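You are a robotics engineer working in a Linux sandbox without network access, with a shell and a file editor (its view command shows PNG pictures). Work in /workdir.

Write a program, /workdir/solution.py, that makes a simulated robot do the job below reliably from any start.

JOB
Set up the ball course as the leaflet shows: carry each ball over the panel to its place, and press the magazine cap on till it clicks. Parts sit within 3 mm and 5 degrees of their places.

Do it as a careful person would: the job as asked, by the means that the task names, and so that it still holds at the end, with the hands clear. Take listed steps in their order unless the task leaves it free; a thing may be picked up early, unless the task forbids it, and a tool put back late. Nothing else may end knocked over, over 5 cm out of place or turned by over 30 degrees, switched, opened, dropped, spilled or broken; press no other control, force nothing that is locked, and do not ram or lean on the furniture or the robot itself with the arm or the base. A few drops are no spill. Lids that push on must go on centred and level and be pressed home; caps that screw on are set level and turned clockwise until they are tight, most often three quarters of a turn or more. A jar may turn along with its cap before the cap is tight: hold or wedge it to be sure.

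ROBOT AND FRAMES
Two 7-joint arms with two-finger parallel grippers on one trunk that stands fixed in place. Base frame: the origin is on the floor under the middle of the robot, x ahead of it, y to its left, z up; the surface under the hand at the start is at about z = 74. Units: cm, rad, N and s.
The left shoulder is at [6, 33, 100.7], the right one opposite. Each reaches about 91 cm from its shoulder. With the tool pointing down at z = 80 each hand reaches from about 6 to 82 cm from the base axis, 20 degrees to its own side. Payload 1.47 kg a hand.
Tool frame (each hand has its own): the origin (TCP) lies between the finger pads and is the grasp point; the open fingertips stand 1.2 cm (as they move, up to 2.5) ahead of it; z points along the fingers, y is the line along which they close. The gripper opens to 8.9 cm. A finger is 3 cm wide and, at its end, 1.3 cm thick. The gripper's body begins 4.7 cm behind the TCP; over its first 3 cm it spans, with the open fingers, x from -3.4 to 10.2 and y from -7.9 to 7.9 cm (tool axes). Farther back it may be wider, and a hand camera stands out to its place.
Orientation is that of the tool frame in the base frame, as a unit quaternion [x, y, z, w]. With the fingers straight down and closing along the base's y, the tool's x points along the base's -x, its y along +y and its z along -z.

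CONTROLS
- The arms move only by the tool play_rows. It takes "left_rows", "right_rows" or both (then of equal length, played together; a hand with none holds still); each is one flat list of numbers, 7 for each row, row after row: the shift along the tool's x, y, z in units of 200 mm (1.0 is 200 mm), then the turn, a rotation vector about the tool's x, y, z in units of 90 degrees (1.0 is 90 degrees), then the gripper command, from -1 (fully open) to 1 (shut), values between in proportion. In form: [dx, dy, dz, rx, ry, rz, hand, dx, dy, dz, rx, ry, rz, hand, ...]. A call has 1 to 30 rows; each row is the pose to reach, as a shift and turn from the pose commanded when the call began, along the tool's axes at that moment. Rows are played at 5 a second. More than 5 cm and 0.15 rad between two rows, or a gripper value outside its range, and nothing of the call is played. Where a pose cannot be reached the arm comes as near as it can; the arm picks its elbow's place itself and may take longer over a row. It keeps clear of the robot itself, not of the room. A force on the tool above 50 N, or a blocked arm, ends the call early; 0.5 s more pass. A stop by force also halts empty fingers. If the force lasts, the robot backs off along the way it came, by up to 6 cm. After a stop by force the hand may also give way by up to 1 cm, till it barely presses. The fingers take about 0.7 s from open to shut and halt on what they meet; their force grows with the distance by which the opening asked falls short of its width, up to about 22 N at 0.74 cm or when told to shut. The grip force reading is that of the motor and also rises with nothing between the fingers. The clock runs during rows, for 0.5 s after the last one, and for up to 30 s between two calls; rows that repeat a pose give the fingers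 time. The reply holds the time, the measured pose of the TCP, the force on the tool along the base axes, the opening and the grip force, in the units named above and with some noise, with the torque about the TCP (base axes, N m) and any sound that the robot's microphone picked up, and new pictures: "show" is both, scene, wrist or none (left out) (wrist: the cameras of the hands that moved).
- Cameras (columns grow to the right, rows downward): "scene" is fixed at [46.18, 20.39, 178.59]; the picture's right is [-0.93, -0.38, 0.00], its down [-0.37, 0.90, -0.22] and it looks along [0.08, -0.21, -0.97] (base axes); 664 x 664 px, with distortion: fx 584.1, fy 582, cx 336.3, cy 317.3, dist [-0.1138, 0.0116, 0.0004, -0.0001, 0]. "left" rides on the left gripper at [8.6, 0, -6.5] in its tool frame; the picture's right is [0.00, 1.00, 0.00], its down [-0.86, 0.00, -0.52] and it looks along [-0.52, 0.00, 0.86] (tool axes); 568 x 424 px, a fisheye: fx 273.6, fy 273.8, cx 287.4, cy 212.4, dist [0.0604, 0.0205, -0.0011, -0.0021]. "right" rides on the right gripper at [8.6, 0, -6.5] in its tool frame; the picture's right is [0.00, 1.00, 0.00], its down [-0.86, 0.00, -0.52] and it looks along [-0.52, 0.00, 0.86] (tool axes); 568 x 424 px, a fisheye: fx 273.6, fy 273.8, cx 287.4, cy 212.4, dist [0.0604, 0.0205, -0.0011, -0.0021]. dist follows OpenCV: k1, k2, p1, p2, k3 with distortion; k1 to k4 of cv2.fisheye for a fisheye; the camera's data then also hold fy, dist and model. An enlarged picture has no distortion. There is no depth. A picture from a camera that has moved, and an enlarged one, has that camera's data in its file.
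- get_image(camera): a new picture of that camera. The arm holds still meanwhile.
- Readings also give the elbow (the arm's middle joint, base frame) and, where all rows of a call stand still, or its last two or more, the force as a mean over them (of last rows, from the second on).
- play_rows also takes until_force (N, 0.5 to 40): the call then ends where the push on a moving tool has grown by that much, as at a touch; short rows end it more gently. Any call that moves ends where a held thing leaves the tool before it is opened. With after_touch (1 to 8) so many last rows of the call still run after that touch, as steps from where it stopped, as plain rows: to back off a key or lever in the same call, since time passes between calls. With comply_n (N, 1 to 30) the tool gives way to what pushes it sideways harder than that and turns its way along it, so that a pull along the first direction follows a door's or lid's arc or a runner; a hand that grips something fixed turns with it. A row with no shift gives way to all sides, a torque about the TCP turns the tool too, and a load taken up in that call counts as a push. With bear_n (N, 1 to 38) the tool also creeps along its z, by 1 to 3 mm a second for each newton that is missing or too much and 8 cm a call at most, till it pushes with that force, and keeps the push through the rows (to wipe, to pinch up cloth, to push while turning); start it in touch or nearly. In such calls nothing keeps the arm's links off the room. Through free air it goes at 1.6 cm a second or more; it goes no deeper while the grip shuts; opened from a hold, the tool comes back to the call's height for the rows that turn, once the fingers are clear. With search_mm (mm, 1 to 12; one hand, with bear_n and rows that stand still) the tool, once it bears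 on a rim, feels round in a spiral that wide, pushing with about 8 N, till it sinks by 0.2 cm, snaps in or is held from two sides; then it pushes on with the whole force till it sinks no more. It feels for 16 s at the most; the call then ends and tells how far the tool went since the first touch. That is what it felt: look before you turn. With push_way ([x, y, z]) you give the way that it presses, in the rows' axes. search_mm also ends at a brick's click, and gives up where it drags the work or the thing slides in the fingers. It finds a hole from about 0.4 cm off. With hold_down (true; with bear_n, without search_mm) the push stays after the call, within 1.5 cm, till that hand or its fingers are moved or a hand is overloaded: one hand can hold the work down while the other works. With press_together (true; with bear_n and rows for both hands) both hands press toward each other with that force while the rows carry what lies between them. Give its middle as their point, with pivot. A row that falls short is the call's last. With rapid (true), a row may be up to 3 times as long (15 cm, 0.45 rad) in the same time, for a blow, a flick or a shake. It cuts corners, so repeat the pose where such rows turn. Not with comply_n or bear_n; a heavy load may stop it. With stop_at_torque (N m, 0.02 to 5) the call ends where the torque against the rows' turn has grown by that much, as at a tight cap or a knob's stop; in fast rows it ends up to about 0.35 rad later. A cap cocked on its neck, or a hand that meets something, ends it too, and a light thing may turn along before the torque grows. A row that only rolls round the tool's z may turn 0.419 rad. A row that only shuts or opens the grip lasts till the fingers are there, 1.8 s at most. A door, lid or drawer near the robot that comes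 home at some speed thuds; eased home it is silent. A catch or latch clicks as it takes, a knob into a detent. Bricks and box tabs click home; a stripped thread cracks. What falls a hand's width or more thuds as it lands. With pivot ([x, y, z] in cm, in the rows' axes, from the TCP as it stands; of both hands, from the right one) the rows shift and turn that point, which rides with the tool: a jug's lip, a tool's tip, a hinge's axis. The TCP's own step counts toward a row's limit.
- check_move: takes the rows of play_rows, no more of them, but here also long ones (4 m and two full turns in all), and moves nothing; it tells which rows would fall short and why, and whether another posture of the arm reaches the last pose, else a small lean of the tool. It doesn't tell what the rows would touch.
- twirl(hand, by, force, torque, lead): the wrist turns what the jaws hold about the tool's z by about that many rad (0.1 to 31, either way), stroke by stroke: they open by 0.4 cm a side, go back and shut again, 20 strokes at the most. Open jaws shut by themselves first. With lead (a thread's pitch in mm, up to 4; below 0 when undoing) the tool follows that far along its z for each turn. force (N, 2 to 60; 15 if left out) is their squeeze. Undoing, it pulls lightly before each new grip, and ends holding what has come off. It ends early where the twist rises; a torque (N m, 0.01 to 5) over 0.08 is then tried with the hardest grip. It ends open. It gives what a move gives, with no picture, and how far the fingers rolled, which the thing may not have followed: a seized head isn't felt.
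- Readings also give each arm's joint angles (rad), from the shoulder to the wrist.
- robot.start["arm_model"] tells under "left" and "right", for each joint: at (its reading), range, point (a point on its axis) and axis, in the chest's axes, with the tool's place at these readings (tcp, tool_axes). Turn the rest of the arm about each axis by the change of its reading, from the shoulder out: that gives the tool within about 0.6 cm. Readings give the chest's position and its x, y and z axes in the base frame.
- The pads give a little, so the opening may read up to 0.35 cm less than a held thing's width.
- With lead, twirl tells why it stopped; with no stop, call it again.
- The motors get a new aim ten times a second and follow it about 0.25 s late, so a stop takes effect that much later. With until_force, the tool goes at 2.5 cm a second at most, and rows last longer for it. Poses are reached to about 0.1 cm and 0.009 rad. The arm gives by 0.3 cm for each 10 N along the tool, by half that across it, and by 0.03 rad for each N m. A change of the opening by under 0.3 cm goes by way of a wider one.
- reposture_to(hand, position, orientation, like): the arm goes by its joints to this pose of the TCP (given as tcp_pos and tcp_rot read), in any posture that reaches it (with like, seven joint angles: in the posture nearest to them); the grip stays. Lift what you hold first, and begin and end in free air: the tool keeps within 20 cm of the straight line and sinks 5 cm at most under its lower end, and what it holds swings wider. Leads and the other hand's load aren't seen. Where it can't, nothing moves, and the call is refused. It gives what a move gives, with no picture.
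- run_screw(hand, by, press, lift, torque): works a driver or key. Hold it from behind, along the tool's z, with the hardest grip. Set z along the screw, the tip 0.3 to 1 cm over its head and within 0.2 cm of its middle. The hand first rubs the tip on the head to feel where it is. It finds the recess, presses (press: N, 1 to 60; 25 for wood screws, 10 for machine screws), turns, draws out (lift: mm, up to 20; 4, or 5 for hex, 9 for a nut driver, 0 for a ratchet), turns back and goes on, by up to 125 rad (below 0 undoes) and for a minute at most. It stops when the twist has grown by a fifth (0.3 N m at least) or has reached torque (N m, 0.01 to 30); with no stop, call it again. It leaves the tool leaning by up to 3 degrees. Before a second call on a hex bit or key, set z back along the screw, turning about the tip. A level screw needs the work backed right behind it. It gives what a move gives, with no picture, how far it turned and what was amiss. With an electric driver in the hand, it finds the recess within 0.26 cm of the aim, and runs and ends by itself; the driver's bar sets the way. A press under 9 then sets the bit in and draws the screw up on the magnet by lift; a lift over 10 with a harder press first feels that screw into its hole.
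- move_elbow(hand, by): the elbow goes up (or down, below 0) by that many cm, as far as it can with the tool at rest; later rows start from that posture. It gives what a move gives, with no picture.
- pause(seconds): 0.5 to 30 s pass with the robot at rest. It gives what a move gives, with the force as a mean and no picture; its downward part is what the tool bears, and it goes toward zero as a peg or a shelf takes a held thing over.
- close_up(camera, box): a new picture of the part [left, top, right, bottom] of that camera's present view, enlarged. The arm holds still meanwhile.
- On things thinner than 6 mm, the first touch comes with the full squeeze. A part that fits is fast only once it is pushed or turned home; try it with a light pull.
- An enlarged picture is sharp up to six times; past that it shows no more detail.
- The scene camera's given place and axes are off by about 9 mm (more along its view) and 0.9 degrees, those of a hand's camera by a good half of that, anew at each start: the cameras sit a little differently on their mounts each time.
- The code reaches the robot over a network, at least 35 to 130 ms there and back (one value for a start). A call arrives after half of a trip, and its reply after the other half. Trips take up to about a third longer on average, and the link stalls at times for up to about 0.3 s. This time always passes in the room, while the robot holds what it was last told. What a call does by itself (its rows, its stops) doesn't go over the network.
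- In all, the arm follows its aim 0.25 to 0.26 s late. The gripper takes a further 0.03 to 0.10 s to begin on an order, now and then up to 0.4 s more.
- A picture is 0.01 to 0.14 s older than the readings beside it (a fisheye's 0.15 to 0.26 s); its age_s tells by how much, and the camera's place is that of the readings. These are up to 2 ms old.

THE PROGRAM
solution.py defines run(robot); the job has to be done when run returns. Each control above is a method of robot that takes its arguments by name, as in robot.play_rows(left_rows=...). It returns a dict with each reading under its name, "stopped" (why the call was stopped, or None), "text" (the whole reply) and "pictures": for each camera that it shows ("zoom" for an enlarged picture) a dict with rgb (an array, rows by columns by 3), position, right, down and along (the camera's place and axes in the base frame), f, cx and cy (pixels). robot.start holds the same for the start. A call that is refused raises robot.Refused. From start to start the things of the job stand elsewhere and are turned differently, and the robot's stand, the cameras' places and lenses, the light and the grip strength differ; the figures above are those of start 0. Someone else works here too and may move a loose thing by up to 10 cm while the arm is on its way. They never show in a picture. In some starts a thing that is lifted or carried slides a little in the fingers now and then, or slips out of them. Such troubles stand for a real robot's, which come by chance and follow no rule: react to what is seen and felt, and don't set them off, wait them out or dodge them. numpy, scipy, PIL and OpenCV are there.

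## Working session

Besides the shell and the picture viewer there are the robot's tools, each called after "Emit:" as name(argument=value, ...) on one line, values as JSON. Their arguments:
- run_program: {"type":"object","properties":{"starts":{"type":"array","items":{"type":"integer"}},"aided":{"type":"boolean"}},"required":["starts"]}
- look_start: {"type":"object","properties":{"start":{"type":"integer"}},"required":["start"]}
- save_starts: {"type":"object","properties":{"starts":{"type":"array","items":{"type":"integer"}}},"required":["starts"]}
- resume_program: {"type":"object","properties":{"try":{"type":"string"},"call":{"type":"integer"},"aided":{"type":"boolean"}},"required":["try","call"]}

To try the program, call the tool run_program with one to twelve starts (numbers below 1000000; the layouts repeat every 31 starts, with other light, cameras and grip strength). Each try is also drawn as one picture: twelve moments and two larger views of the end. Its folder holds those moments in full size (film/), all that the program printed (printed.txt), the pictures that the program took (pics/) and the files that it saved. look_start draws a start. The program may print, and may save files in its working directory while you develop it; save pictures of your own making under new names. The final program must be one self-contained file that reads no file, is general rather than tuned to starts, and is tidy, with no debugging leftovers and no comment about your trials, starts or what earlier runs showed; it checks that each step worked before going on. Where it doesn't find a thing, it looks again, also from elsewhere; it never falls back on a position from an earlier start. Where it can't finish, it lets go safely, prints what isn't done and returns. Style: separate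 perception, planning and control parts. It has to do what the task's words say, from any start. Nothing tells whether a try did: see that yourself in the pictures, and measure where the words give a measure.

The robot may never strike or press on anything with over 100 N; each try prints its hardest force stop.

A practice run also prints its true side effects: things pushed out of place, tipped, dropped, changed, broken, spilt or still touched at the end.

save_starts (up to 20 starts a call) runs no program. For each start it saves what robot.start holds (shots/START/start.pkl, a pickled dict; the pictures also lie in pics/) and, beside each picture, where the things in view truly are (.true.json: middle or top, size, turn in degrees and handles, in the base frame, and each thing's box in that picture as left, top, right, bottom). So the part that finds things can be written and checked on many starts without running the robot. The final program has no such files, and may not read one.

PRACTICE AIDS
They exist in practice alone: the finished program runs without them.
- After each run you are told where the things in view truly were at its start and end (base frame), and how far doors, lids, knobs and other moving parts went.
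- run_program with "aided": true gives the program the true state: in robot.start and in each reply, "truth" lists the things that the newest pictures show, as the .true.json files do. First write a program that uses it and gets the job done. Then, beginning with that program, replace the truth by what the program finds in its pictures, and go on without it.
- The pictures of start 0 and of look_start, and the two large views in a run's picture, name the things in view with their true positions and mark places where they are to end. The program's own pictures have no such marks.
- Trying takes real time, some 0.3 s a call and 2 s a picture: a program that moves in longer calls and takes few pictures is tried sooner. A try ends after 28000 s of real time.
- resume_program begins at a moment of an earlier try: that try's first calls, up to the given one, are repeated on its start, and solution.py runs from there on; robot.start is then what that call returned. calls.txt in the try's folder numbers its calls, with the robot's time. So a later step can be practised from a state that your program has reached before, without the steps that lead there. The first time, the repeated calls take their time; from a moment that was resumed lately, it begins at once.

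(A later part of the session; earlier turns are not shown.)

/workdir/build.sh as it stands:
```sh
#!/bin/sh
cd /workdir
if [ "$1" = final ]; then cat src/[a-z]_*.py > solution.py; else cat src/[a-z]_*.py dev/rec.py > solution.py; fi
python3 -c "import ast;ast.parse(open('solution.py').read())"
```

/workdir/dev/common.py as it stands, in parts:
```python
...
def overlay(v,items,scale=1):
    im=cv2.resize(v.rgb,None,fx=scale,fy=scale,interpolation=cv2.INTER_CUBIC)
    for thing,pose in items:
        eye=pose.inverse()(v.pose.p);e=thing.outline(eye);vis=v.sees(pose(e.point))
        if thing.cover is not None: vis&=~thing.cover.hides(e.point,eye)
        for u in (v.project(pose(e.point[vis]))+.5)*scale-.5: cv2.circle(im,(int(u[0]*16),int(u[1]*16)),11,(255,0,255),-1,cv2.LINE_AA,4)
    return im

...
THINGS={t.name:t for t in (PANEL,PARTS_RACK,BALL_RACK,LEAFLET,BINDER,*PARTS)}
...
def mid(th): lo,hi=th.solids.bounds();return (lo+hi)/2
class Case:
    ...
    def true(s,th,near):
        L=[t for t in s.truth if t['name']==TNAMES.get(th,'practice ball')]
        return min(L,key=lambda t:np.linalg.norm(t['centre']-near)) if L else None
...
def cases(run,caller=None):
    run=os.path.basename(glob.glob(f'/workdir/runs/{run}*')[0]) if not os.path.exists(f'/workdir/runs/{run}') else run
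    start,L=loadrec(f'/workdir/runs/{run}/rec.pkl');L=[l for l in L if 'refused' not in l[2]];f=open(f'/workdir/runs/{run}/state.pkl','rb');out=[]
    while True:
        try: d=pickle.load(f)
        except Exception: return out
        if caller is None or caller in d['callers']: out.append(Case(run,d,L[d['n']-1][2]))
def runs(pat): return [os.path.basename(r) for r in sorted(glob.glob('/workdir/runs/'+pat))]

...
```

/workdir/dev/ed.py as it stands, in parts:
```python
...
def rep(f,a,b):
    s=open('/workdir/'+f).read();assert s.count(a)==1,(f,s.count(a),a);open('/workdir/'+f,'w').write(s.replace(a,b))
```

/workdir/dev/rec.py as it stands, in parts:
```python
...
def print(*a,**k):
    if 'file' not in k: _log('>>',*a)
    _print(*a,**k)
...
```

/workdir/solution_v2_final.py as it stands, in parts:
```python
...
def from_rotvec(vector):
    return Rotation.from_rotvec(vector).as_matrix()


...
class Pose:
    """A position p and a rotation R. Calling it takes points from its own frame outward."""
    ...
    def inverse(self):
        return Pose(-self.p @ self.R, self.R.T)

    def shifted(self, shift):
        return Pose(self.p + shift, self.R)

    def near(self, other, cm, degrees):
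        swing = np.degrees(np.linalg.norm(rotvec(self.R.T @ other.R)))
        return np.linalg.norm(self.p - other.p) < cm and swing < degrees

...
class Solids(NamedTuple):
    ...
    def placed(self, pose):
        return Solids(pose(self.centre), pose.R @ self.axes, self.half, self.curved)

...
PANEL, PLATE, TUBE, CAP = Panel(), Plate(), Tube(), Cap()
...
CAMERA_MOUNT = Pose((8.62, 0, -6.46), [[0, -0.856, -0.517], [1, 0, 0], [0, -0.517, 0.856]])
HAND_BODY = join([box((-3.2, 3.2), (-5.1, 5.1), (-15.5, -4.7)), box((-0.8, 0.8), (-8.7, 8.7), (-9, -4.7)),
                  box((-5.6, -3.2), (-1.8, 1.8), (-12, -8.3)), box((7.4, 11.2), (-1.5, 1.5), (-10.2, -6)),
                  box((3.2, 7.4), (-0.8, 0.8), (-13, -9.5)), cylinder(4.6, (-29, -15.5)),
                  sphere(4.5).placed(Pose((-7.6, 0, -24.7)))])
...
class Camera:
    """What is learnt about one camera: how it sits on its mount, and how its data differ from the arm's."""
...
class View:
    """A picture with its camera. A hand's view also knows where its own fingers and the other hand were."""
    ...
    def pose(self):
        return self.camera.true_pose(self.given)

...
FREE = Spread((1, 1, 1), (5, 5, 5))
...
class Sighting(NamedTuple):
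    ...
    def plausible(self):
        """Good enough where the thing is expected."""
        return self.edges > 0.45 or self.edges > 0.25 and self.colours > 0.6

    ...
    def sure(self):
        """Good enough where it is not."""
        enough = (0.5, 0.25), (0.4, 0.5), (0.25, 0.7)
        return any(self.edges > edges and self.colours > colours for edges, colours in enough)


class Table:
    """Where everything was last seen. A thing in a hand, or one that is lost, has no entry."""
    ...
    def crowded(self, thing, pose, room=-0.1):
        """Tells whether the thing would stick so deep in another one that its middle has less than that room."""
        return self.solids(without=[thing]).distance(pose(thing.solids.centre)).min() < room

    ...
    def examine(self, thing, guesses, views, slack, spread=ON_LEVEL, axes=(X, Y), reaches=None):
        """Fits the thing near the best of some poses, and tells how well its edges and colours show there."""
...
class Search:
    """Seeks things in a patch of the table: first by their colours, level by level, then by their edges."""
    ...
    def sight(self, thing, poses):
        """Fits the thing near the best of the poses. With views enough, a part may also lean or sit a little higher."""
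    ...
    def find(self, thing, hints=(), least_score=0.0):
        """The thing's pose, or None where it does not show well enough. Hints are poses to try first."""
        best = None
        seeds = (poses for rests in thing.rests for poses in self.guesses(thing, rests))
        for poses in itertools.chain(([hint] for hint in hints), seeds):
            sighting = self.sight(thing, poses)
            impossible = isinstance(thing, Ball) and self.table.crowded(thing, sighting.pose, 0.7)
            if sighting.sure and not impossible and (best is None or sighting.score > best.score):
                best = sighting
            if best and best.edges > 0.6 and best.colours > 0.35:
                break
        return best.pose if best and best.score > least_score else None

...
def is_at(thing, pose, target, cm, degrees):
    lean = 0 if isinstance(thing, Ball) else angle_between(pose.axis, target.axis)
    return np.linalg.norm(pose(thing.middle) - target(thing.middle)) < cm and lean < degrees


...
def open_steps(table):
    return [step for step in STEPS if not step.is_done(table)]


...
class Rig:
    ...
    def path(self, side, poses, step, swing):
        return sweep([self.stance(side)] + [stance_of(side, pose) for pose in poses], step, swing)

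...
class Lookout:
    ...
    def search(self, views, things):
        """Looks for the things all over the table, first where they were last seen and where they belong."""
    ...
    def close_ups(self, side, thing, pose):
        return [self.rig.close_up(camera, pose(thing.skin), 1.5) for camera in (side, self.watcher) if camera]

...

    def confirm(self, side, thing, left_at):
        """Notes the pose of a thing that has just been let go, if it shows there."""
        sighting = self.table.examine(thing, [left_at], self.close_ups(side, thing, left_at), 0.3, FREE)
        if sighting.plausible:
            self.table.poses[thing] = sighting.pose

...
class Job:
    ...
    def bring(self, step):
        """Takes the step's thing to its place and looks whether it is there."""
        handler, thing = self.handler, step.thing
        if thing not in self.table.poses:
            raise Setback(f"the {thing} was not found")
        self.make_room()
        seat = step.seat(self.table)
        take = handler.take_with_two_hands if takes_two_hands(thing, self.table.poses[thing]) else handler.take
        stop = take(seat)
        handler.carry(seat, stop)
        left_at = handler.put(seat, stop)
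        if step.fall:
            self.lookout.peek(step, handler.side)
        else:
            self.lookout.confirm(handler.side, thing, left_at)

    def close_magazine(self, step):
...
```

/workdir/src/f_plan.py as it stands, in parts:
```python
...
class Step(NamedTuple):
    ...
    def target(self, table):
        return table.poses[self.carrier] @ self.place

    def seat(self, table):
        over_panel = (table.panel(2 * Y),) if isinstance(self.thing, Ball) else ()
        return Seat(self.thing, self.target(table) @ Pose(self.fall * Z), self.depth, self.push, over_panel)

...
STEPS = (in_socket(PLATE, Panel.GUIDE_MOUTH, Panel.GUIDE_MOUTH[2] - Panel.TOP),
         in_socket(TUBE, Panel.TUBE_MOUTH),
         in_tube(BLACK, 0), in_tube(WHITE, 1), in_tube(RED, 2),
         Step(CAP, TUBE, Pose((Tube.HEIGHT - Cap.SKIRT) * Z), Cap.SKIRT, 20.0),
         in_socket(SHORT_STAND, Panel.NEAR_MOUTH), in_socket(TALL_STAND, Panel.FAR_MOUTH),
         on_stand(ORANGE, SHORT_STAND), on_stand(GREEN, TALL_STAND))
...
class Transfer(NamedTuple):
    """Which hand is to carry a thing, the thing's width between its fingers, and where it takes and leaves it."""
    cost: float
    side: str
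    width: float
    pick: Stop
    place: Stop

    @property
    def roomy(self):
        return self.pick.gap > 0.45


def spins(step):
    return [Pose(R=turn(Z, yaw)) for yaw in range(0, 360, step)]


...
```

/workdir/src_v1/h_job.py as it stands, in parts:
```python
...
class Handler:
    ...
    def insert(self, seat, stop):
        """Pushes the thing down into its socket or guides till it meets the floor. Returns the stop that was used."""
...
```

```bash
cd /workdir && cat > /tmp/a.py <<'EOF'
exec(open('/workdir/dev/common.py').read())
C=cases('049_start331')
c=[c for c in C if 'confirm' in c.callers and c.thing is None]
for x in C:
    if 60<x.n<90: print(x.n,x.d['camera'],x.callers[:4],x.thing)
d=[x for x in C if x.n==84][0].d
print(d['cams'])
def load(run,name,d,cam,opening=6.0,other=None):
    j=json.load(open(f'/workdir/runs/{run}/pics/{name}.json'));j['rgb']=cv2.imread(f'/workdir/runs/{run}/pics/{name}.png')[...,::-1].copy()
    camera=Camera(cam);fault,off,col=d['cams'][cam];camera.fault=Pose(*fault);camera.table_colour=col
    if cam=='scene': return View(j,camera)
    given=Pose(j['position'],Rotation.from_matrix(np.column_stack([j['right'],j['down'],j['along']])).as_matrix())
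    tool=Pose(given.p+off[:3],from_rotvec(off[3:])@given.R)@CAMERA_MOUNT.inverse()
    v=View(j,camera,tool,opening,HAND_BODY.placed(Pose((0,0,-100))));camera.offsets=[off]
    return v
table=Table(Pose(*d['poses']['panel']),{THINGS[k]:Pose(*v) for k,v in d['poses'].items()})
V=[load('048_start331','096_zoom',d,'left'),load('048_start331','097_zoom',d,'right',8.9)]
tgt=STEPS[1].target(table);print(tgt.p)
for dx in ((0,0,0),(0.1,0,0),(0,0.1,0),(0,0,0.2),(0,0,-0.2),(0.1,0.1,0.3)):
    s=table.examine(TUBE,[tgt.shifted(dx)],V,0.3,FREE);print(dx,s.edges,s.colours,s.pose.p,s.pose.axis)
cv2.imwrite('v/a.png',np.hstack([cv2.resize(overlay(v,[(TUBE,s.pose),(PANEL,table.panel)]),(800,800)) for v in V])[...,::-1])
names=['103_left','104_right','106_left','107_right','109_right','112_right','114_left','116_left','119_scene']
W=[load('048_start331',n,d,n[4:],8.9) for n in names]
s=table.examine(TUBE,[tgt],W,0);print('tour',s.edges,s.colours,s.pose.p)
S=Search(table,W,table.panel.p[:2]+(8,-8),(42,62));s=S.sight(TUBE,[tgt]);print('sight',s.edges,s.colours,s.pose.p,s.pose.axis,s.sure)
for n,w in zip(names,W):
    s=table.examine(TUBE,[tgt],[w],0);print(n,round(s.edges,2),round(s.colours,2))
EOF
python3 -c "import sys;sys.path.insert(0,'.');exec(open('/tmp/a.py').read())"; grep -n "is_done" -A12 src/f_plan.py | head -60; grep -n "def is_at" -A14 src/f_plan.py
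```

```text
61 left ['close_up', 'pinpoint', 'approach', 'take'] None
66 left ['close_up', 'close_ups', 'measure_grip', 'g'] tube
70 left ['close_up', 'close_ups', 'measure_grip', 'g'] tube
71 right ['close_up', 'close_ups', 'measure_grip', 'g'] tube
79 left ['close_up', 'close_ups', 'measure_grip', 'g'] tube
80 right ['close_up', 'close_ups', 'measure_grip', 'g'] tube
83 left ['close_up', 'close_ups', 'confirm', 'bring'] None
84 right ['close_up', 'close_ups', 'confirm', 'bring'] None
{'scene': ((array([-0.7 , -0.28, -1.04]), array([[ 1.  ,  0.  ,  0.01],
       [-0.  ,  1.  ,  0.  ],
       [-0.01, -0.  ,  1.  ]])), None, array([190.79, 183.08, 180.46], dtype=float32)), 'left': ((array([ 0.2 ,  0.22, -0.51]), array([[ 1.  , -0.01, -0.01],
       [ 0.01,  1.  , -0.  ],
       [ 0.01,  0.  ,  1.  ]])), array([ 0.14,  0.08, -0.01,  0.  ,  0.  , -0.  ]), array([187.25, 166.18, 152.13], dtype=float32)), 'right': ((array([-0.17, -0.33, -0.15]), array([[ 1.  ,  0.01,  0.01],
       [-0.01,  1.  ,  0.01],
       [-0.01, -0.01,  1.  ]])), array([ 0.15, -0.04,  0.05,  0.  , -0.  , -0.  ]), array([140.6 , 136.85, 129.77], dtype=float32))}
[60.51 16.52 77.6 ]
(0, 0, 0) 0.7042801556420234 0.5214706063270569 [60.51 16.54 77.62] [-0.  0.  1.]
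(0.1, 0, 0) 0.7003891050583657 0.5214706063270569 [60.52 16.54 77.62] [-0.  0.  1.]
(0, 0.1, 0) 0.7003891050583657 0.5214706063270569 [60.51 16.54 77.62] [-0.  0.  1.]
(0, 0, 0.2) 0.45348837209302323 0.4667279124259949 [60.47 16.31 77.71] [0.   0.01 1.  ]
(0, 0, -0.2) 0.48221343873517786 0.7174632549285889 [60.59 16.97 77.43] [-0.01 -0.01  1.  ]
(0.1, 0.1, 0.3) 0.6809338521400778 0.5352818965911865 [60.53 16.57 77.62] [-0. -0.  1.]
tour 0.5124423963133641 0.47765052318573 [60.5  16.58 77.6 ]
sight 0.5124423963133641 0.47765052318573 [60.5  16.58 77.6 ] [-0.  0.  1.] True
103_left 0.47 0.04
104_right 0.59 0.86
106_left 0.54 0.26
107_right 0.74 0.71
109_right 0.52 0.74
112_right 0.61 1.02
114_left 0.51 0.18
116_left 0.44 0.42
119_scene 0.27 -0.09
38:    def is_done(self, table, cm=0.35, degrees=4.5):
39-        known = self.thing in table.poses and self.carrier in table.poses
40-        return known and is_at(self.thing, table.poses[self.thing], self.target(table), cm, degrees)
41-
42-
43-def is_at(thing, pose, target, cm, degrees):
44-    lean = 0 if isinstance(thing, Ball) else angle_between(pose.axis, target.axis)
45-    return np.linalg.norm(pose(thing.middle) - target(thing.middle)) < cm and lean < degrees
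46-
47-
48-def in_tube(ball, layer):
49-    height = (2 * layer + 1) * Ball.RADIUS
50-    return Step(ball, TUBE, Pose(height * Z), 0.6, 0.0, Tube.HEIGHT + 1.4 - height)
--
70:    return [step for step in STEPS if not step.is_done(table)]
71-
72-
73-class Stop(NamedTuple):
74-    """A tool pose at which to take or leave a thing, how wide the fingers open there and how much room they have."""
75-    cost: float
76-    tool: Pose
77-    opening: float
78-    gap: float
79-
80-
81-class Transfer(NamedTuple):
82-    """Which hand is to carry a thing, the thing's width between its fingers, and where it takes and leaves it."""
--
297:        if not earlier.is_done(table):
298-            table = table.with_thing(earlier.thing, earlier.target(table))
299-    plan = plan_transfer(table, step.seat(table), refused, any_roomy=True)
300-    return plan is not None and plan.roomy
301-
302-
303-def free_spots(table, thing, radius):
304-    """A few places on the bare table, beside or in front of the panel, that lie that far from everything else."""
305-    spots = table.panel(grid(np.arange(radius - 23, 7, 2), np.arange(-44, 39, 2), [0]))
306-    room = np.minimum(table.solids(without=[thing]).distance(spots + Z), 10) - 0.01 * abs(spots[:, 1])
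307-    chosen = []
308-    for spot in spots[np.argsort(-room)][:np.count_nonzero(room > radius)]:
309-        if len(chosen) < 3 and all(np.linalg.norm(spot - taken) > 15 for taken in chosen):
--
327:    steps = [step for step in STEPS if step.thing in table.poses and not step.is_done(table, 2.0, 20)
328-             and not takes_two_hands(step.thing, table.poses[step.thing])]
329-    for number, step in enumerate(steps):
330-        if will_have_room(table, step, refused):
331-            continue
332-        for mover in steps[number:]:
333-            if mover.thing is not PLATE and table.poses[mover.thing].near(table.poses[step.thing], 14, 360):
334-                for seat in stopovers(table, mover.thing, refused):
335-                    after = table.with_thing(mover.thing, seat.pose)
336-                    if all(will_have_room(after, helped, refused) for helped in (step, mover)):
337-                        return seat
338-    return None
339-
43:def is_at(thing, pose, target, cm, degrees):
44-    lean = 0 if isinstance(thing, Ball) else angle_between(pose.axis, target.axis)
45-    return np.linalg.norm(pose(thing.middle) - target(thing.middle)) < cm and lean < degrees
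46-
47-
48-def in_tube(ball, layer):
49-    height = (2 * layer + 1) * Ball.RADIUS
50-    return Step(ball, TUBE, Pose(height * Z), 0.6, 0.0, Tube.HEIGHT + 1.4 - height)
51-
52-
53-def on_stand(ball, stand):
54-    return Step(ball, stand, Pose((stand.height + np.sqrt(Ball.RADIUS ** 2 - Stand.HOLLOW ** 2)) * Z), 0.6, 3.0)
55-
56-
57-def in_socket(thing, mouth, depth=Panel.SOCKET_DEPTH):
```

```bash
cd /workdir && cat > /tmp/a.py <<'EOF'
import re,glob,numpy as np,collections
rows=collections.defaultdict(list)
for f in sorted(glob.glob('/workdir/runs/0[34]*_start*/dev.log')):
    for l in open(f):
        m=re.search(r'ex (.+?) (\d+)v(z?) (\S+) (\S+) \[(.*?)\] \[(.*?)\] at \[(.*?)\] TERR \[(.*?)\]',l)
        if not m or int(m[2])<7: continue
        d=np.linalg.norm(np.array(m[6].split(),float));e=np.linalg.norm(np.array(m[9].split(),float))
        rows[m[1]].append((float(m[4]),float(m[5]),d,e,f.split('/')[3],l[:7],m[8]))
for k,v in rows.items():
    t=[r for r in v if r[3]<4];fa=[r for r in v if r[3]>25]
    print(k,len(t),len(fa))
    print('  true lowest',[(r[0],r[1],r[4][:12],r[5]) for r in sorted(t,key=lambda r:r[0]*max(r[1],.1)**.5)[:5]])
    print('  false highest',[(r[0],r[1],round(r[2]),r[4][:12],r[5]) for r in sorted(fa,key=lambda r:-r[0])[:6]])
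    print('  false highest near guess',[(r[0],r[1],round(r[2]),r[4][:12],r[5]) for r in sorted([r for r in fa if r[2]<6],key=lambda r:-r[0])[:6]])
EOF
python3 /tmp/a.py
```

```text
hurdle plate 395 148
  true lowest [(0.51, 0.5, '031_start141', ' 56  97'), (0.6, 0.65, '031_start141', ' 56  97'), (0.6, 0.71, '031_start153', ' 56  95'), (0.6, 0.71, '031_start153', ' 56  95'), (0.6, 0.71, '031_start153', ' 56  95')]
  false highest [(0.33, 0.02, 21, '035_start238', ' 22  21'), (0.32, 0.0, 30, '031_start141', ' 56  97'), (0.32, 0.0, 30, '034_start226', ' 22  23'), (0.3, -0.0, 30, '034_start219', ' 22  22'), (0.28, -0.03, 8, '035_start246', ' 22  24'), (0.27, 0.0, 9, '034_start220', ' 22  23')]
  false highest near guess [(0.18, -0.04, 3, '040_start283', ' 22  22'), (0.16, -0.0, 1, '031_start153', ' 56  95')]
tube 299 263
  true lowest [(0.44, 0.3, '030_start147', '113 191'), (0.47, 0.27, '030_start153', '113 185'), (0.44, 0.43, '030_start143', '119 207'), (0.47, 0.38, '030_start108', '113 197'), (0.48, 0.4, '030_start151', '113 185')]
  false highest [(0.32, 0.14, 34, '043_start25', ' 22  22'), (0.3, 0.68, 14, '034_start230', ' 22  23'), (0.3, 0.66, 34, '034_start230', ' 22  23'), (0.3, 0.11, 33, '039_start25', ' 22  22'), (0.3, 0.36, 13, '041_start284', ' 22  23'), (0.3, 0.36, 9, '041_start284', ' 22  23')]
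  false highest near guess [(0.24, 0.04, 4, '043_start25', ' 22  22'), (0.23, 0.13, 4, '033_start147', '225 459'), (0.22, 0.14, 4, '033_start147', '225 459'), (0.22, 0.14, 4, '041_start292', ' 22  25'), (0.22, 0.52, 2, '046_start303', ' 22  23'), (0.19, 0.38, 5, '039_start25', ' 22  22')]
tall stand 335 166
  true lowest [(0.13, 1.44, '033_start147', '164 343'), (0.72, 0.61, '041_start284', ' 22  23'), (0.69, 0.71, '040_start277', ' 22  21'), (0.72, 0.66, '041_start284', ' 22  23'), (0.77, 0.61, '032_start200', ' 22  24')]
  false highest [(0.57, 0.45, 100, '038_start265', '300 445'), (0.33, 0.5, 31, '038_start265', '328 507'), (0.32, 0.42, 88, '032_start210', '304 505'), (0.32, 0.43, 20, '038_start265', '300 445'), (0.32, 0.51, 23, '038_start265', '328 507'), (0.31, 0.45, 30, '033_start208', '257 500')]
  false highest near guess [(0.28, 0.64, 1, '041_start284', ' 22  23'), (0.25, 0.6, 5, '038_start265', '300 445'), (0.2, 0.62, 3, '033_start208', '225 428'), (0.0, 0.42, 0, '033_start208', '225 428'), (0.0, 0.39, 0, '033_start208', '225 428'), (0.0, 0.37, 0, '033_start208', '225 428')]
short stand 324 448
  true lowest [(0.12, 1.25, '033_start208', ' 75 145'), (0.6, 0.28, '032_start210', '304 505'), (0.71, 0.22, '033_start208', '225 428'), (0.69, 0.24, '033_start208', '257 500'), (0.68, 0.25, '033_start147', '164 343')]
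  false highest [(0.88, 0.34, 41, '034_start220', ' 22  23'), (0.87, 0.16, 41, '032_start201', ' 22  23'), (0.84, 0.24, 42, '035_start248', ' 22  22'), (0.83, 0.22, 41, '032_start186', ' 22  22'), (0.8, 0.1, 11, '032_start210', ' 22  24'), (0.79, 0.08, 10, '031_start153', ' 22  22')]
  false highest near guess [(0.38, 0.66, 2, '035_start248', ' 22  22'), (0.37, 0.67, 3, '035_start248', ' 22  22'), (0.37, 0.51, 3, '041_start282', ' 22  23'), (0.33, 0.84, 3, '041_start285', '231 376'), (0.29, 0.57, 4, '035_start248', ' 22  22'), (0.29, 0.49, 3, '040_start279', ' 22  22')]
cap 411 220
  true lowest [(0.55, 0.99, '035_start235', '286 442'), (0.6, 0.87, '034_start234', '303 462'), (0.56, 1.0, '032_start190', '316 481'), (0.56, 1.0, '035_start237', ' 22  25'), (0.56, 1.0, '035_start237', ' 22  25')]
  false highest [(0.97, 0.21, 29, '032_start194', ' 22  24'), (0.94, -0.03, 19, '032_start194', ' 22  24'), (0.88, 0.11, 19, '035_start242', ' 22  24'), (0.85, 0.1, 24, '035_start242', ' 22  24'), (0.8, 0.28, 25, '035_start242', ' 22  24'), (0.7, -0.3, 39, '030_start149', ' 22  22')]
  false highest near guess [(0.59, 0.53, 5, '031_start143', ' 22  24'), (0.43, 0.08, 5, '039_start48', ' 22  22'), (0.4, 0.0, 5, '034_start219', ' 22  22'), (0.35, -0.02, 5, '030_start151', ' 22  22'), (0.35, 0.0, 6, '034_start220', ' 22  23'), (0.3, 0.4, 3, '032_start211', ' 22  23')]
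black ball 303 46
  true lowest [(0.55, 0.81, '035_start247', ' 22  22'), (0.55, 0.81, '040_start278', '216 401'), (0.56, 0.8, '040_start278', '216 401'), (0.55, 0.83, '040_start278', '152 286'), (0.56, 0.82, '046_start309', ' 22  22')]
  false highest [(0.39, 0.5, 12, '040_start278', ' 22  23'), (0.36, 0.5, 12, '040_start278', ' 22  23'), (0.34, 0.5, 12, '041_start278', ' 22  24'), (0.33, 0.5, 10, '041_start278', ' 22  24'), (0.3, 0.5, 28, '040_start278', '119 226'), (0.3, 0.5, 8, '040_start278', '216 401')]
  false highest near guess [(0.28, 0.5, 0, '035_start247', ' 22  22'), (0.23, 0.49, 1, '046_start309', ' 22  22'), (0.2, -0.08, 3, '040_start278', '152 286'), (0.19, -0.08, 2, '040_start278', ' 54  93'), (0.15, 0.27, 2, '040_start278', '119 226'), (0.12, 0.33, 2, '040_start278', '216 401')]
white ball 296 20
  true lowest [(0.58, 0.58, '030_start153', '113 185'), (0.59, 0.58, '030_start153', '113 185'), (0.61, 0.58, '030_start153', '113 185'), (0.64, 0.54, '040_start276', ' 22  22'), (0.62, 0.58, '030_start153', '113 185')]
  false highest [(0.6, 0.34, 9, '030_start143', ' 22  24'), (0.59, 0.38, 7, '040_start272', ' 22  22'), (0.53, 0.25, 4, '031_start153', ' 22  22'), (0.48, 0.44, 8, '040_start272', ' 22  22'), (0.47, 0.44, 25, '040_start272', ' 22  22'), (0.45, 0.33, 17, '030_start153', '113 185')]
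  false highest near guess [(0.53, 0.25, 4, '031_start153', ' 22  22'), (0.44, 0.2, 2, '030_start153', '113 185'), (0.37, -0.03, 5, '030_start153', '113 185'), (0.37, 0.41, 4, '040_start272', ' 22  22'), (0.37, 0.42, 3, '040_start272', ' 22  22'), (0.0, 0.56, 0, '034_start230', ' 22  23')]
red ball 321 0
  true lowest [(0.48, 0.98, '030_start153', ' 86 130'), (0.49, 0.98, '030_start153', '166 301'), (0.5, 0.98, '030_start153', '166 301'), (0.5, 0.98, '030_start153', '166 301'), (0.51, 0.98, '030_start153', '166 301')]
  false highest []
  false highest near guess []
orange ball 417 89
  true lowest [(0.58, 0.9, '031_start143', ' 71 123'), (0.58, 0.9, '031_start143', ' 71 123'), (0.59, 0.9, '031_start143', ' 71 123'), (0.59, 0.9, '031_start143', ' 71 123'), (0.6, 0.89, '030_start143', '201 386')]
  false highest [(0.09, -0.02, 20, '041_start286', '231 363'), (0.08, 0.0, 19, '032_start208', ' 22  23'), (0.08, 0.02, 34, '034_start218', ' 22  22'), (0.08, 0.0, 13, '034_start220', ' 22  23'), (0.07, 0.0, 10, '032_start194', ' 22  24'), (0.07, 0.0, 13, '041_start288', ' 22  23')]
  false highest near guess []
green ball 421 129
  true lowest [(0.55, 0.91, '046_start309', '316 561'), (0.56, 0.98, '035_start248', '316 507'), (0.57, 0.98, '035_start252', '317 478'), (0.57, 0.98, '039_start48', ' 22  22'), (0.63, 0.81, '046_start307', '322 542')]
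  false highest [(0.26, 0.0, 1, '040_start273', ' 22  23'), (0.25, 0.0, 5, '032_start201', ' 22  23'), (0.25, 0.0, 2, '040_start273', ' 22  23'), (0.25, 0.0, 2, '046_start306', ' 22  23'), (0.24, 0.0, 2, '046_start302', ' 22  23'), (0.23, 0.0, 1, '032_start211', ' 22  23')]
  false highest near guess [(0.26, 0.0, 1, '040_start273', ' 22  23'), (0.25, 0.0, 5, '032_start201', ' 22  23'), (0.25, 0.0, 2, '040_start273', ' 22  23'), (0.25, 0.0, 2, '046_start306', ' 22  23'), (0.24, 0.0, 2, '046_start302', ' 22  23'), (0.23, 0.0, 1, '032_start211', ' 22  23')]
```

```bash
cd /workdir && cat > /tmp/a.py <<'EOF'
exec(open('/workdir/dev/common.py').read())
from multiprocessing import Pool
def one(run):
    rng=np.random.default_rng(1);out=[]
    try: C=[c for c in cases(run,'confirm') if 'bring' in c.callers]
    except Exception as e: return out
    groups=[]
    for c in C:
        if groups and c.n==groups[-1][-1].n+1: groups[-1].append(c)
        else: groups.append([c])
    for g in groups:
        c=g[-1];steps=open_steps(c.table)
        if not steps or steps[0].thing in c.table.poses or steps[0].carrier not in c.table.poses: continue
        st=steps[0];tgt=st.target(c.table);V=[x.view for x in g]
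        t=c.true(st.thing,tgt(mid(st.thing)))
        if t is None or np.linalg.norm(t['centre']-tgt(mid(st.thing)))>0.4: continue
        a=c.table.examine(st.thing,[tgt],V,0.3,FREE);a0=c.table.examine(st.thing,[tgt],V,0,FREE)
        ok=lambda s:bool(s.plausible and is_at(st.thing,s.pose,tgt,0.35,4.5))
        for i in range(4):
            b=c.table.examine(st.thing,[tgt.shifted(rng.normal(0,.12,3))],V,0.3,FREE)
            out.append((st.thing.name,run,ok(a),ok(a0),ok(b),ok(max(a,b,key=lambda s:s.edges)),ok(max(a0,b,key=lambda s:s.edges)),a.edges,a0.edges,b.edges))
    return out
R=runs('04[0-6]_*')+runs('035_*')
with Pool(4) as p: O=sum(p.map(one,R),[])
import collections
D=collections.defaultdict(list)
for o in O: D[o[0]].append(o)
for k,v in D.items():
    print(k,len(v),'fail: target',*[sum(not o[i] for o in v) for i in range(2,7)],'min edges',round(min(o[7] for o in v),2),round(min(o[8] for o in v),2))
    for o in v:
        if not o[6]: print('   ',o)
EOF
nproc; time python3 -c "import sys;sys.path.insert(0,'.');exec(open('/tmp/a.py').read())"
```

```text
2
hurdle plate 96 fail: target 0 0 0 0 0 min edges 0.79 0.79
tube 96 fail: target 0 0 1 0 0 min edges 0.61 0.57
cap 96 fail: target 0 0 0 0 0 min edges 0.57 0.58
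short stand 96 fail: target 0 0 0 0 0 min edges 0.67 0.68
tall stand 96 fail: target 0 0 1 0 0 min edges 0.71 0.73
orange ball 96 fail: target 0 0 0 0 0 min edges 0.98 0.98
green ball 96 fail: target 0 0 0 0 0 min edges 0.98 0.98
real	1m10.650s
user	2m2.295s
sys	0m8.520s
```

```bash
cd /workdir && cp -r src src_v4 && cat dev/ed.py && cat > /tmp/e.py <<'EOF'
exec(open('/workdir/dev/ed.py').read())
rep(H,'''    def confirm(self, side, thing, left_at):
        """Notes the pose of a thing that has just been let go, if it shows there."""
        sighting = self.table.examine(thing, [left_at], self.close_ups(side, thing, left_at), 0.3, FREE)
        if sighting.plausible:
''','''    def confirm(self, side, thing, *poses):
        """Notes the pose of a thing that has just been let go, if it shows near one of these."""
        views = self.close_ups(side, thing, poses[0])
        sighting = max((self.table.examine(thing, [pose], views, 0.3, FREE) for pose in poses), key=lambda s: s.edges)
        if sighting.plausible:
''')
rep(H,'''            self.lookout.confirm(handler.side, thing, left_at)
''','''            self.lookout.confirm(handler.side, thing, left_at, seat.pose)
''')
rep(D,'''        """The thing's pose, or None where it does not show well enough. Hints are poses to try first."""
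''','''        """The thing's pose, or None where it does not show well enough. Right at a hint, it may show less well."""
''')
rep(D,'''            impossible = isinstance(thing, Ball) and self.table.crowded(thing, sighting.pose, 0.7)
            if sighting.sure and not impossible and (best is None or sighting.score > best.score):
''','''            expected = sighting.faint and any(sighting.pose.near(hint, 0.3, 5) for hint in hints)
            impossible = isinstance(thing, Ball) and self.table.crowded(thing, sighting.pose, 0.7)
            if (sighting.sure or expected) and not impossible and (best is None or sighting.score > best.score):
''')
rep(D,'''    @property
    def plausible(self):
''','''    @property
    def faint(self):
        """Good enough at the very pose that was foreseen."""
        return self.edges > 0.35 and self.colours > 0.15

    @property
    def plausible(self):
''')
rep(D,'''        """Good enough where the thing is expected."""
''','''        """Good enough near where the thing is expected."""
''')
rep(D,'''        """Good enough where it is not."""
''','''        """Good enough anywhere."""
''')
EOF
python3 /tmp/e.py && diff -r src src_v4; cat src/f_plan.py | sed -n 1,70p
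```

```text
def sub(f,a,b):
    f='/workdir/'+f;s=open(f).read();assert a in s,(f,a);open(f,'w').write(s.replace(a,b,1))
def between(f,a,b,new):
    """replaces from a up to (not including) b"""
    f='/workdir/'+f;s=open(f).read();i=s.index(a);j=s.index(b,i+1) if b else len(s);open(f,'w').write(s[:i]+new+s[j:])
B,C,D,K,F,G,H=('src/%s.py'%n for n in ('b_things','c_views','d_find','e_kin','f_plan','g_control','h_job'))
def rep(f,a,b):
    s=open('/workdir/'+f).read();assert s.count(a)==1,(f,s.count(a),a);open('/workdir/'+f,'w').write(s.replace(a,b))
diff -r src/d_find.py src_v4/d_find.py
58,62d57
<     def faint(self):
<         """Good enough at the very pose that was foreseen."""
<         return self.edges > 0.35 and self.colours > 0.15
< 
<     @property
64c59
<         """Good enough near where the thing is expected."""
---
>         """Good enough where the thing is expected."""
69c64
<         """Good enough anywhere."""
---
>         """Good enough where it is not."""
237c232
<         """The thing's pose, or None where it does not show well enough. Right at a hint, it may show less well."""
---
>         """The thing's pose, or None where it does not show well enough. Hints are poses to try first."""
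242d236
<             expected = sighting.faint and any(sighting.pose.near(hint, 0.3, 5) for hint in hints)
244c238
<             if (sighting.sure or expected) and not impossible and (best is None or sighting.score > best.score):
---
>             if sighting.sure and not impossible and (best is None or sighting.score > best.score):
diff -r src/h_job.py src_v4/h_job.py
171,174c171,173
<     def confirm(self, side, thing, *poses):
<         """Notes the pose of a thing that has just been let go, if it shows near one of these."""
<         views = self.close_ups(side, thing, poses[0])
<         sighting = max((self.table.examine(thing, [pose], views, 0.3, FREE) for pose in poses), key=lambda s: s.edges)
---
>     def confirm(self, side, thing, left_at):
>         """Notes the pose of a thing that has just been let go, if it shows there."""
>         sighting = self.table.examine(thing, [left_at], self.close_ups(side, thing, left_at), 0.3, FREE)
510c509
<             self.lookout.confirm(handler.side, thing, left_at, seat.pose)
---
>             self.lookout.confirm(handler.side, thing, left_at)


class Seat(NamedTuple):
    """Where the hand is to leave a thing.

    `depth` is how far above that the thing comes clear of its holder, `push` how hard to push it there,
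    `by_way_of` lists points that it has to pass over, and `sides` the hands that may bring it.
    """
    thing: Thing
    pose: Pose
    depth: float
    push: float
    by_way_of: tuple = ()
    sides: tuple = tuple(SIDES)


def on_level(thing, pose):
    """A seat on the table or on a rack."""
    return Seat(thing, pose, 0.6, 3.0) if isinstance(thing, Ball) else Seat(thing, pose, 2.0, 6.0)


class Step(NamedTuple):
    """A step of the leaflet: the thing's place on its carrier, and how far it is to fall there from the hand."""
    thing: Thing
    carrier: Thing
    place: Pose
    depth: float
    push: float
    fall: float = 0.0

    def target(self, table):
        return table.poses[self.carrier] @ self.place

    def seat(self, table):
        over_panel = (table.panel(2 * Y),) if isinstance(self.thing, Ball) else ()
        return Seat(self.thing, self.target(table) @ Pose(self.fall * Z), self.depth, self.push, over_panel)

    def is_done(self, table, cm=0.35, degrees=4.5):
        known = self.thing in table.poses and self.carrier in table.poses
        return known and is_at(self.thing, table.poses[self.thing], self.target(table), cm, degrees)


def is_at(thing, pose, target, cm, degrees):
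    lean = 0 if isinstance(thing, Ball) else angle_between(pose.axis, target.axis)
    return np.linalg.norm(pose(thing.middle) - target(thing.middle)) < cm and lean < degrees


def in_tube(ball, layer):
    height = (2 * layer + 1) * Ball.RADIUS
    return Step(ball, TUBE, Pose(height * Z), 0.6, 0.0, Tube.HEIGHT + 1.4 - height)


def on_stand(ball, stand):
    return Step(ball, stand, Pose((stand.height + np.sqrt(Ball.RADIUS ** 2 - Stand.HOLLOW ** 2)) * Z), 0.6, 3.0)


def in_socket(thing, mouth, depth=Panel.SOCKET_DEPTH):
    return Step(thing, PANEL, Pose(mouth - depth * Z), depth, 8.0)


STEPS = (in_socket(PLATE, Panel.GUIDE_MOUTH, Panel.GUIDE_MOUTH[2] - Panel.TOP),
         in_socket(TUBE, Panel.TUBE_MOUTH),
         in_tube(BLACK, 0), in_tube(WHITE, 1), in_tube(RED, 2),
         Step(CAP, TUBE, Pose((Tube.HEIGHT - Cap.SKIRT) * Z), Cap.SKIRT, 20.0),
         in_socket(SHORT_STAND, Panel.NEAR_MOUTH), in_socket(TALL_STAND, Panel.FAR_MOUTH),
         on_stand(ORANGE, SHORT_STAND), on_stand(GREEN, TALL_STAND))


def open_steps(table):
    return [step for step in STEPS if not step.is_done(table)]
```

```bash
cd /workdir && ./build.sh && cat > /tmp/a.py <<'EOF'
exec(open('/workdir/dev/common.py').read())
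d=[x for x in cases('049_start331') if x.n==84][0].d
def load(run,name,d,cam,opening=6.0,noise=None):
    j=json.load(open(f'/workdir/runs/{run}/pics/{name}.json'));j['rgb']=cv2.imread(f'/workdir/runs/{run}/pics/{name}.png')[...,::-1].copy()
    camera=Camera(cam);fault,off,col=d['cams'][cam];camera.fault=Pose(*fault);camera.table_colour=col
    if cam=='scene': return View(j,camera)
    given=Pose(j['position'],Rotation.from_matrix(np.column_stack([j['right'],j['down'],j['along']])).as_matrix())
    tool=Pose(given.p+off[:3],from_rotvec(off[3:])@given.R)@CAMERA_MOUNT.inverse()
    v=View(j,camera,tool,opening,HAND_BODY.placed(Pose((0,0,-100))));camera.offsets=[off]
    return v
table=Table(Pose(*d['poses']['panel']),{THINGS[k]:Pose(*v) for k,v in d['poses'].items()})
tgt=STEPS[1].target(table)
P=[os.path.basename(f)[:-4] for f in sorted(glob.glob('/workdir/runs/048_start331/pics/*.png'))]
P=P[P.index('103_left'):]
for k in range(0,len(P)-8,9):
    W=[load('048_start331',n,d,n[4:],8.9) for n in P[k:k+9]]
    S=Search(table,W,table.panel.p[:2]+(8,-8),(42,62));s=S.sight(TUBE,[tgt]);p=S.find(TUBE,[tgt])
    print(P[k],round(s.edges,2),round(s.colours,2),s.sure,None if p is None else p.p-tgt.p)
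EOF
python3 -c "import sys;sys.path.insert(0,'.');exec(open('/tmp/a.py').read())"
```

```text
103_left 0.51 0.48 True [-0.03 -0.01  0.03]
125_left 0.39 0.35 False [-0.11 -0.08  0.04]
146_left 0.42 0.35 False [-0.02 -0.09  0.05]
167_left 0.5 0.49 False [-0.02 -0.02  0.07]
188_left 0.43 0.37 False [-0.04 -0.16  0.03]
209_left 0.43 0.36 False [-0.03 -0.07  0.05]
229_left 0.5 0.45 False [0.02 0.09 0.  ]
249_left 0.41 0.36 False [-0.01 -0.08  0.02]
```

```bash
cd /workdir && sed -i 's/return self.edges > 0.35 and self.colours > 0.15/return self.edges > 0.3 and self.colours > 0.15/' src/d_find.py && ./build.sh
```

```text
(no output)
```

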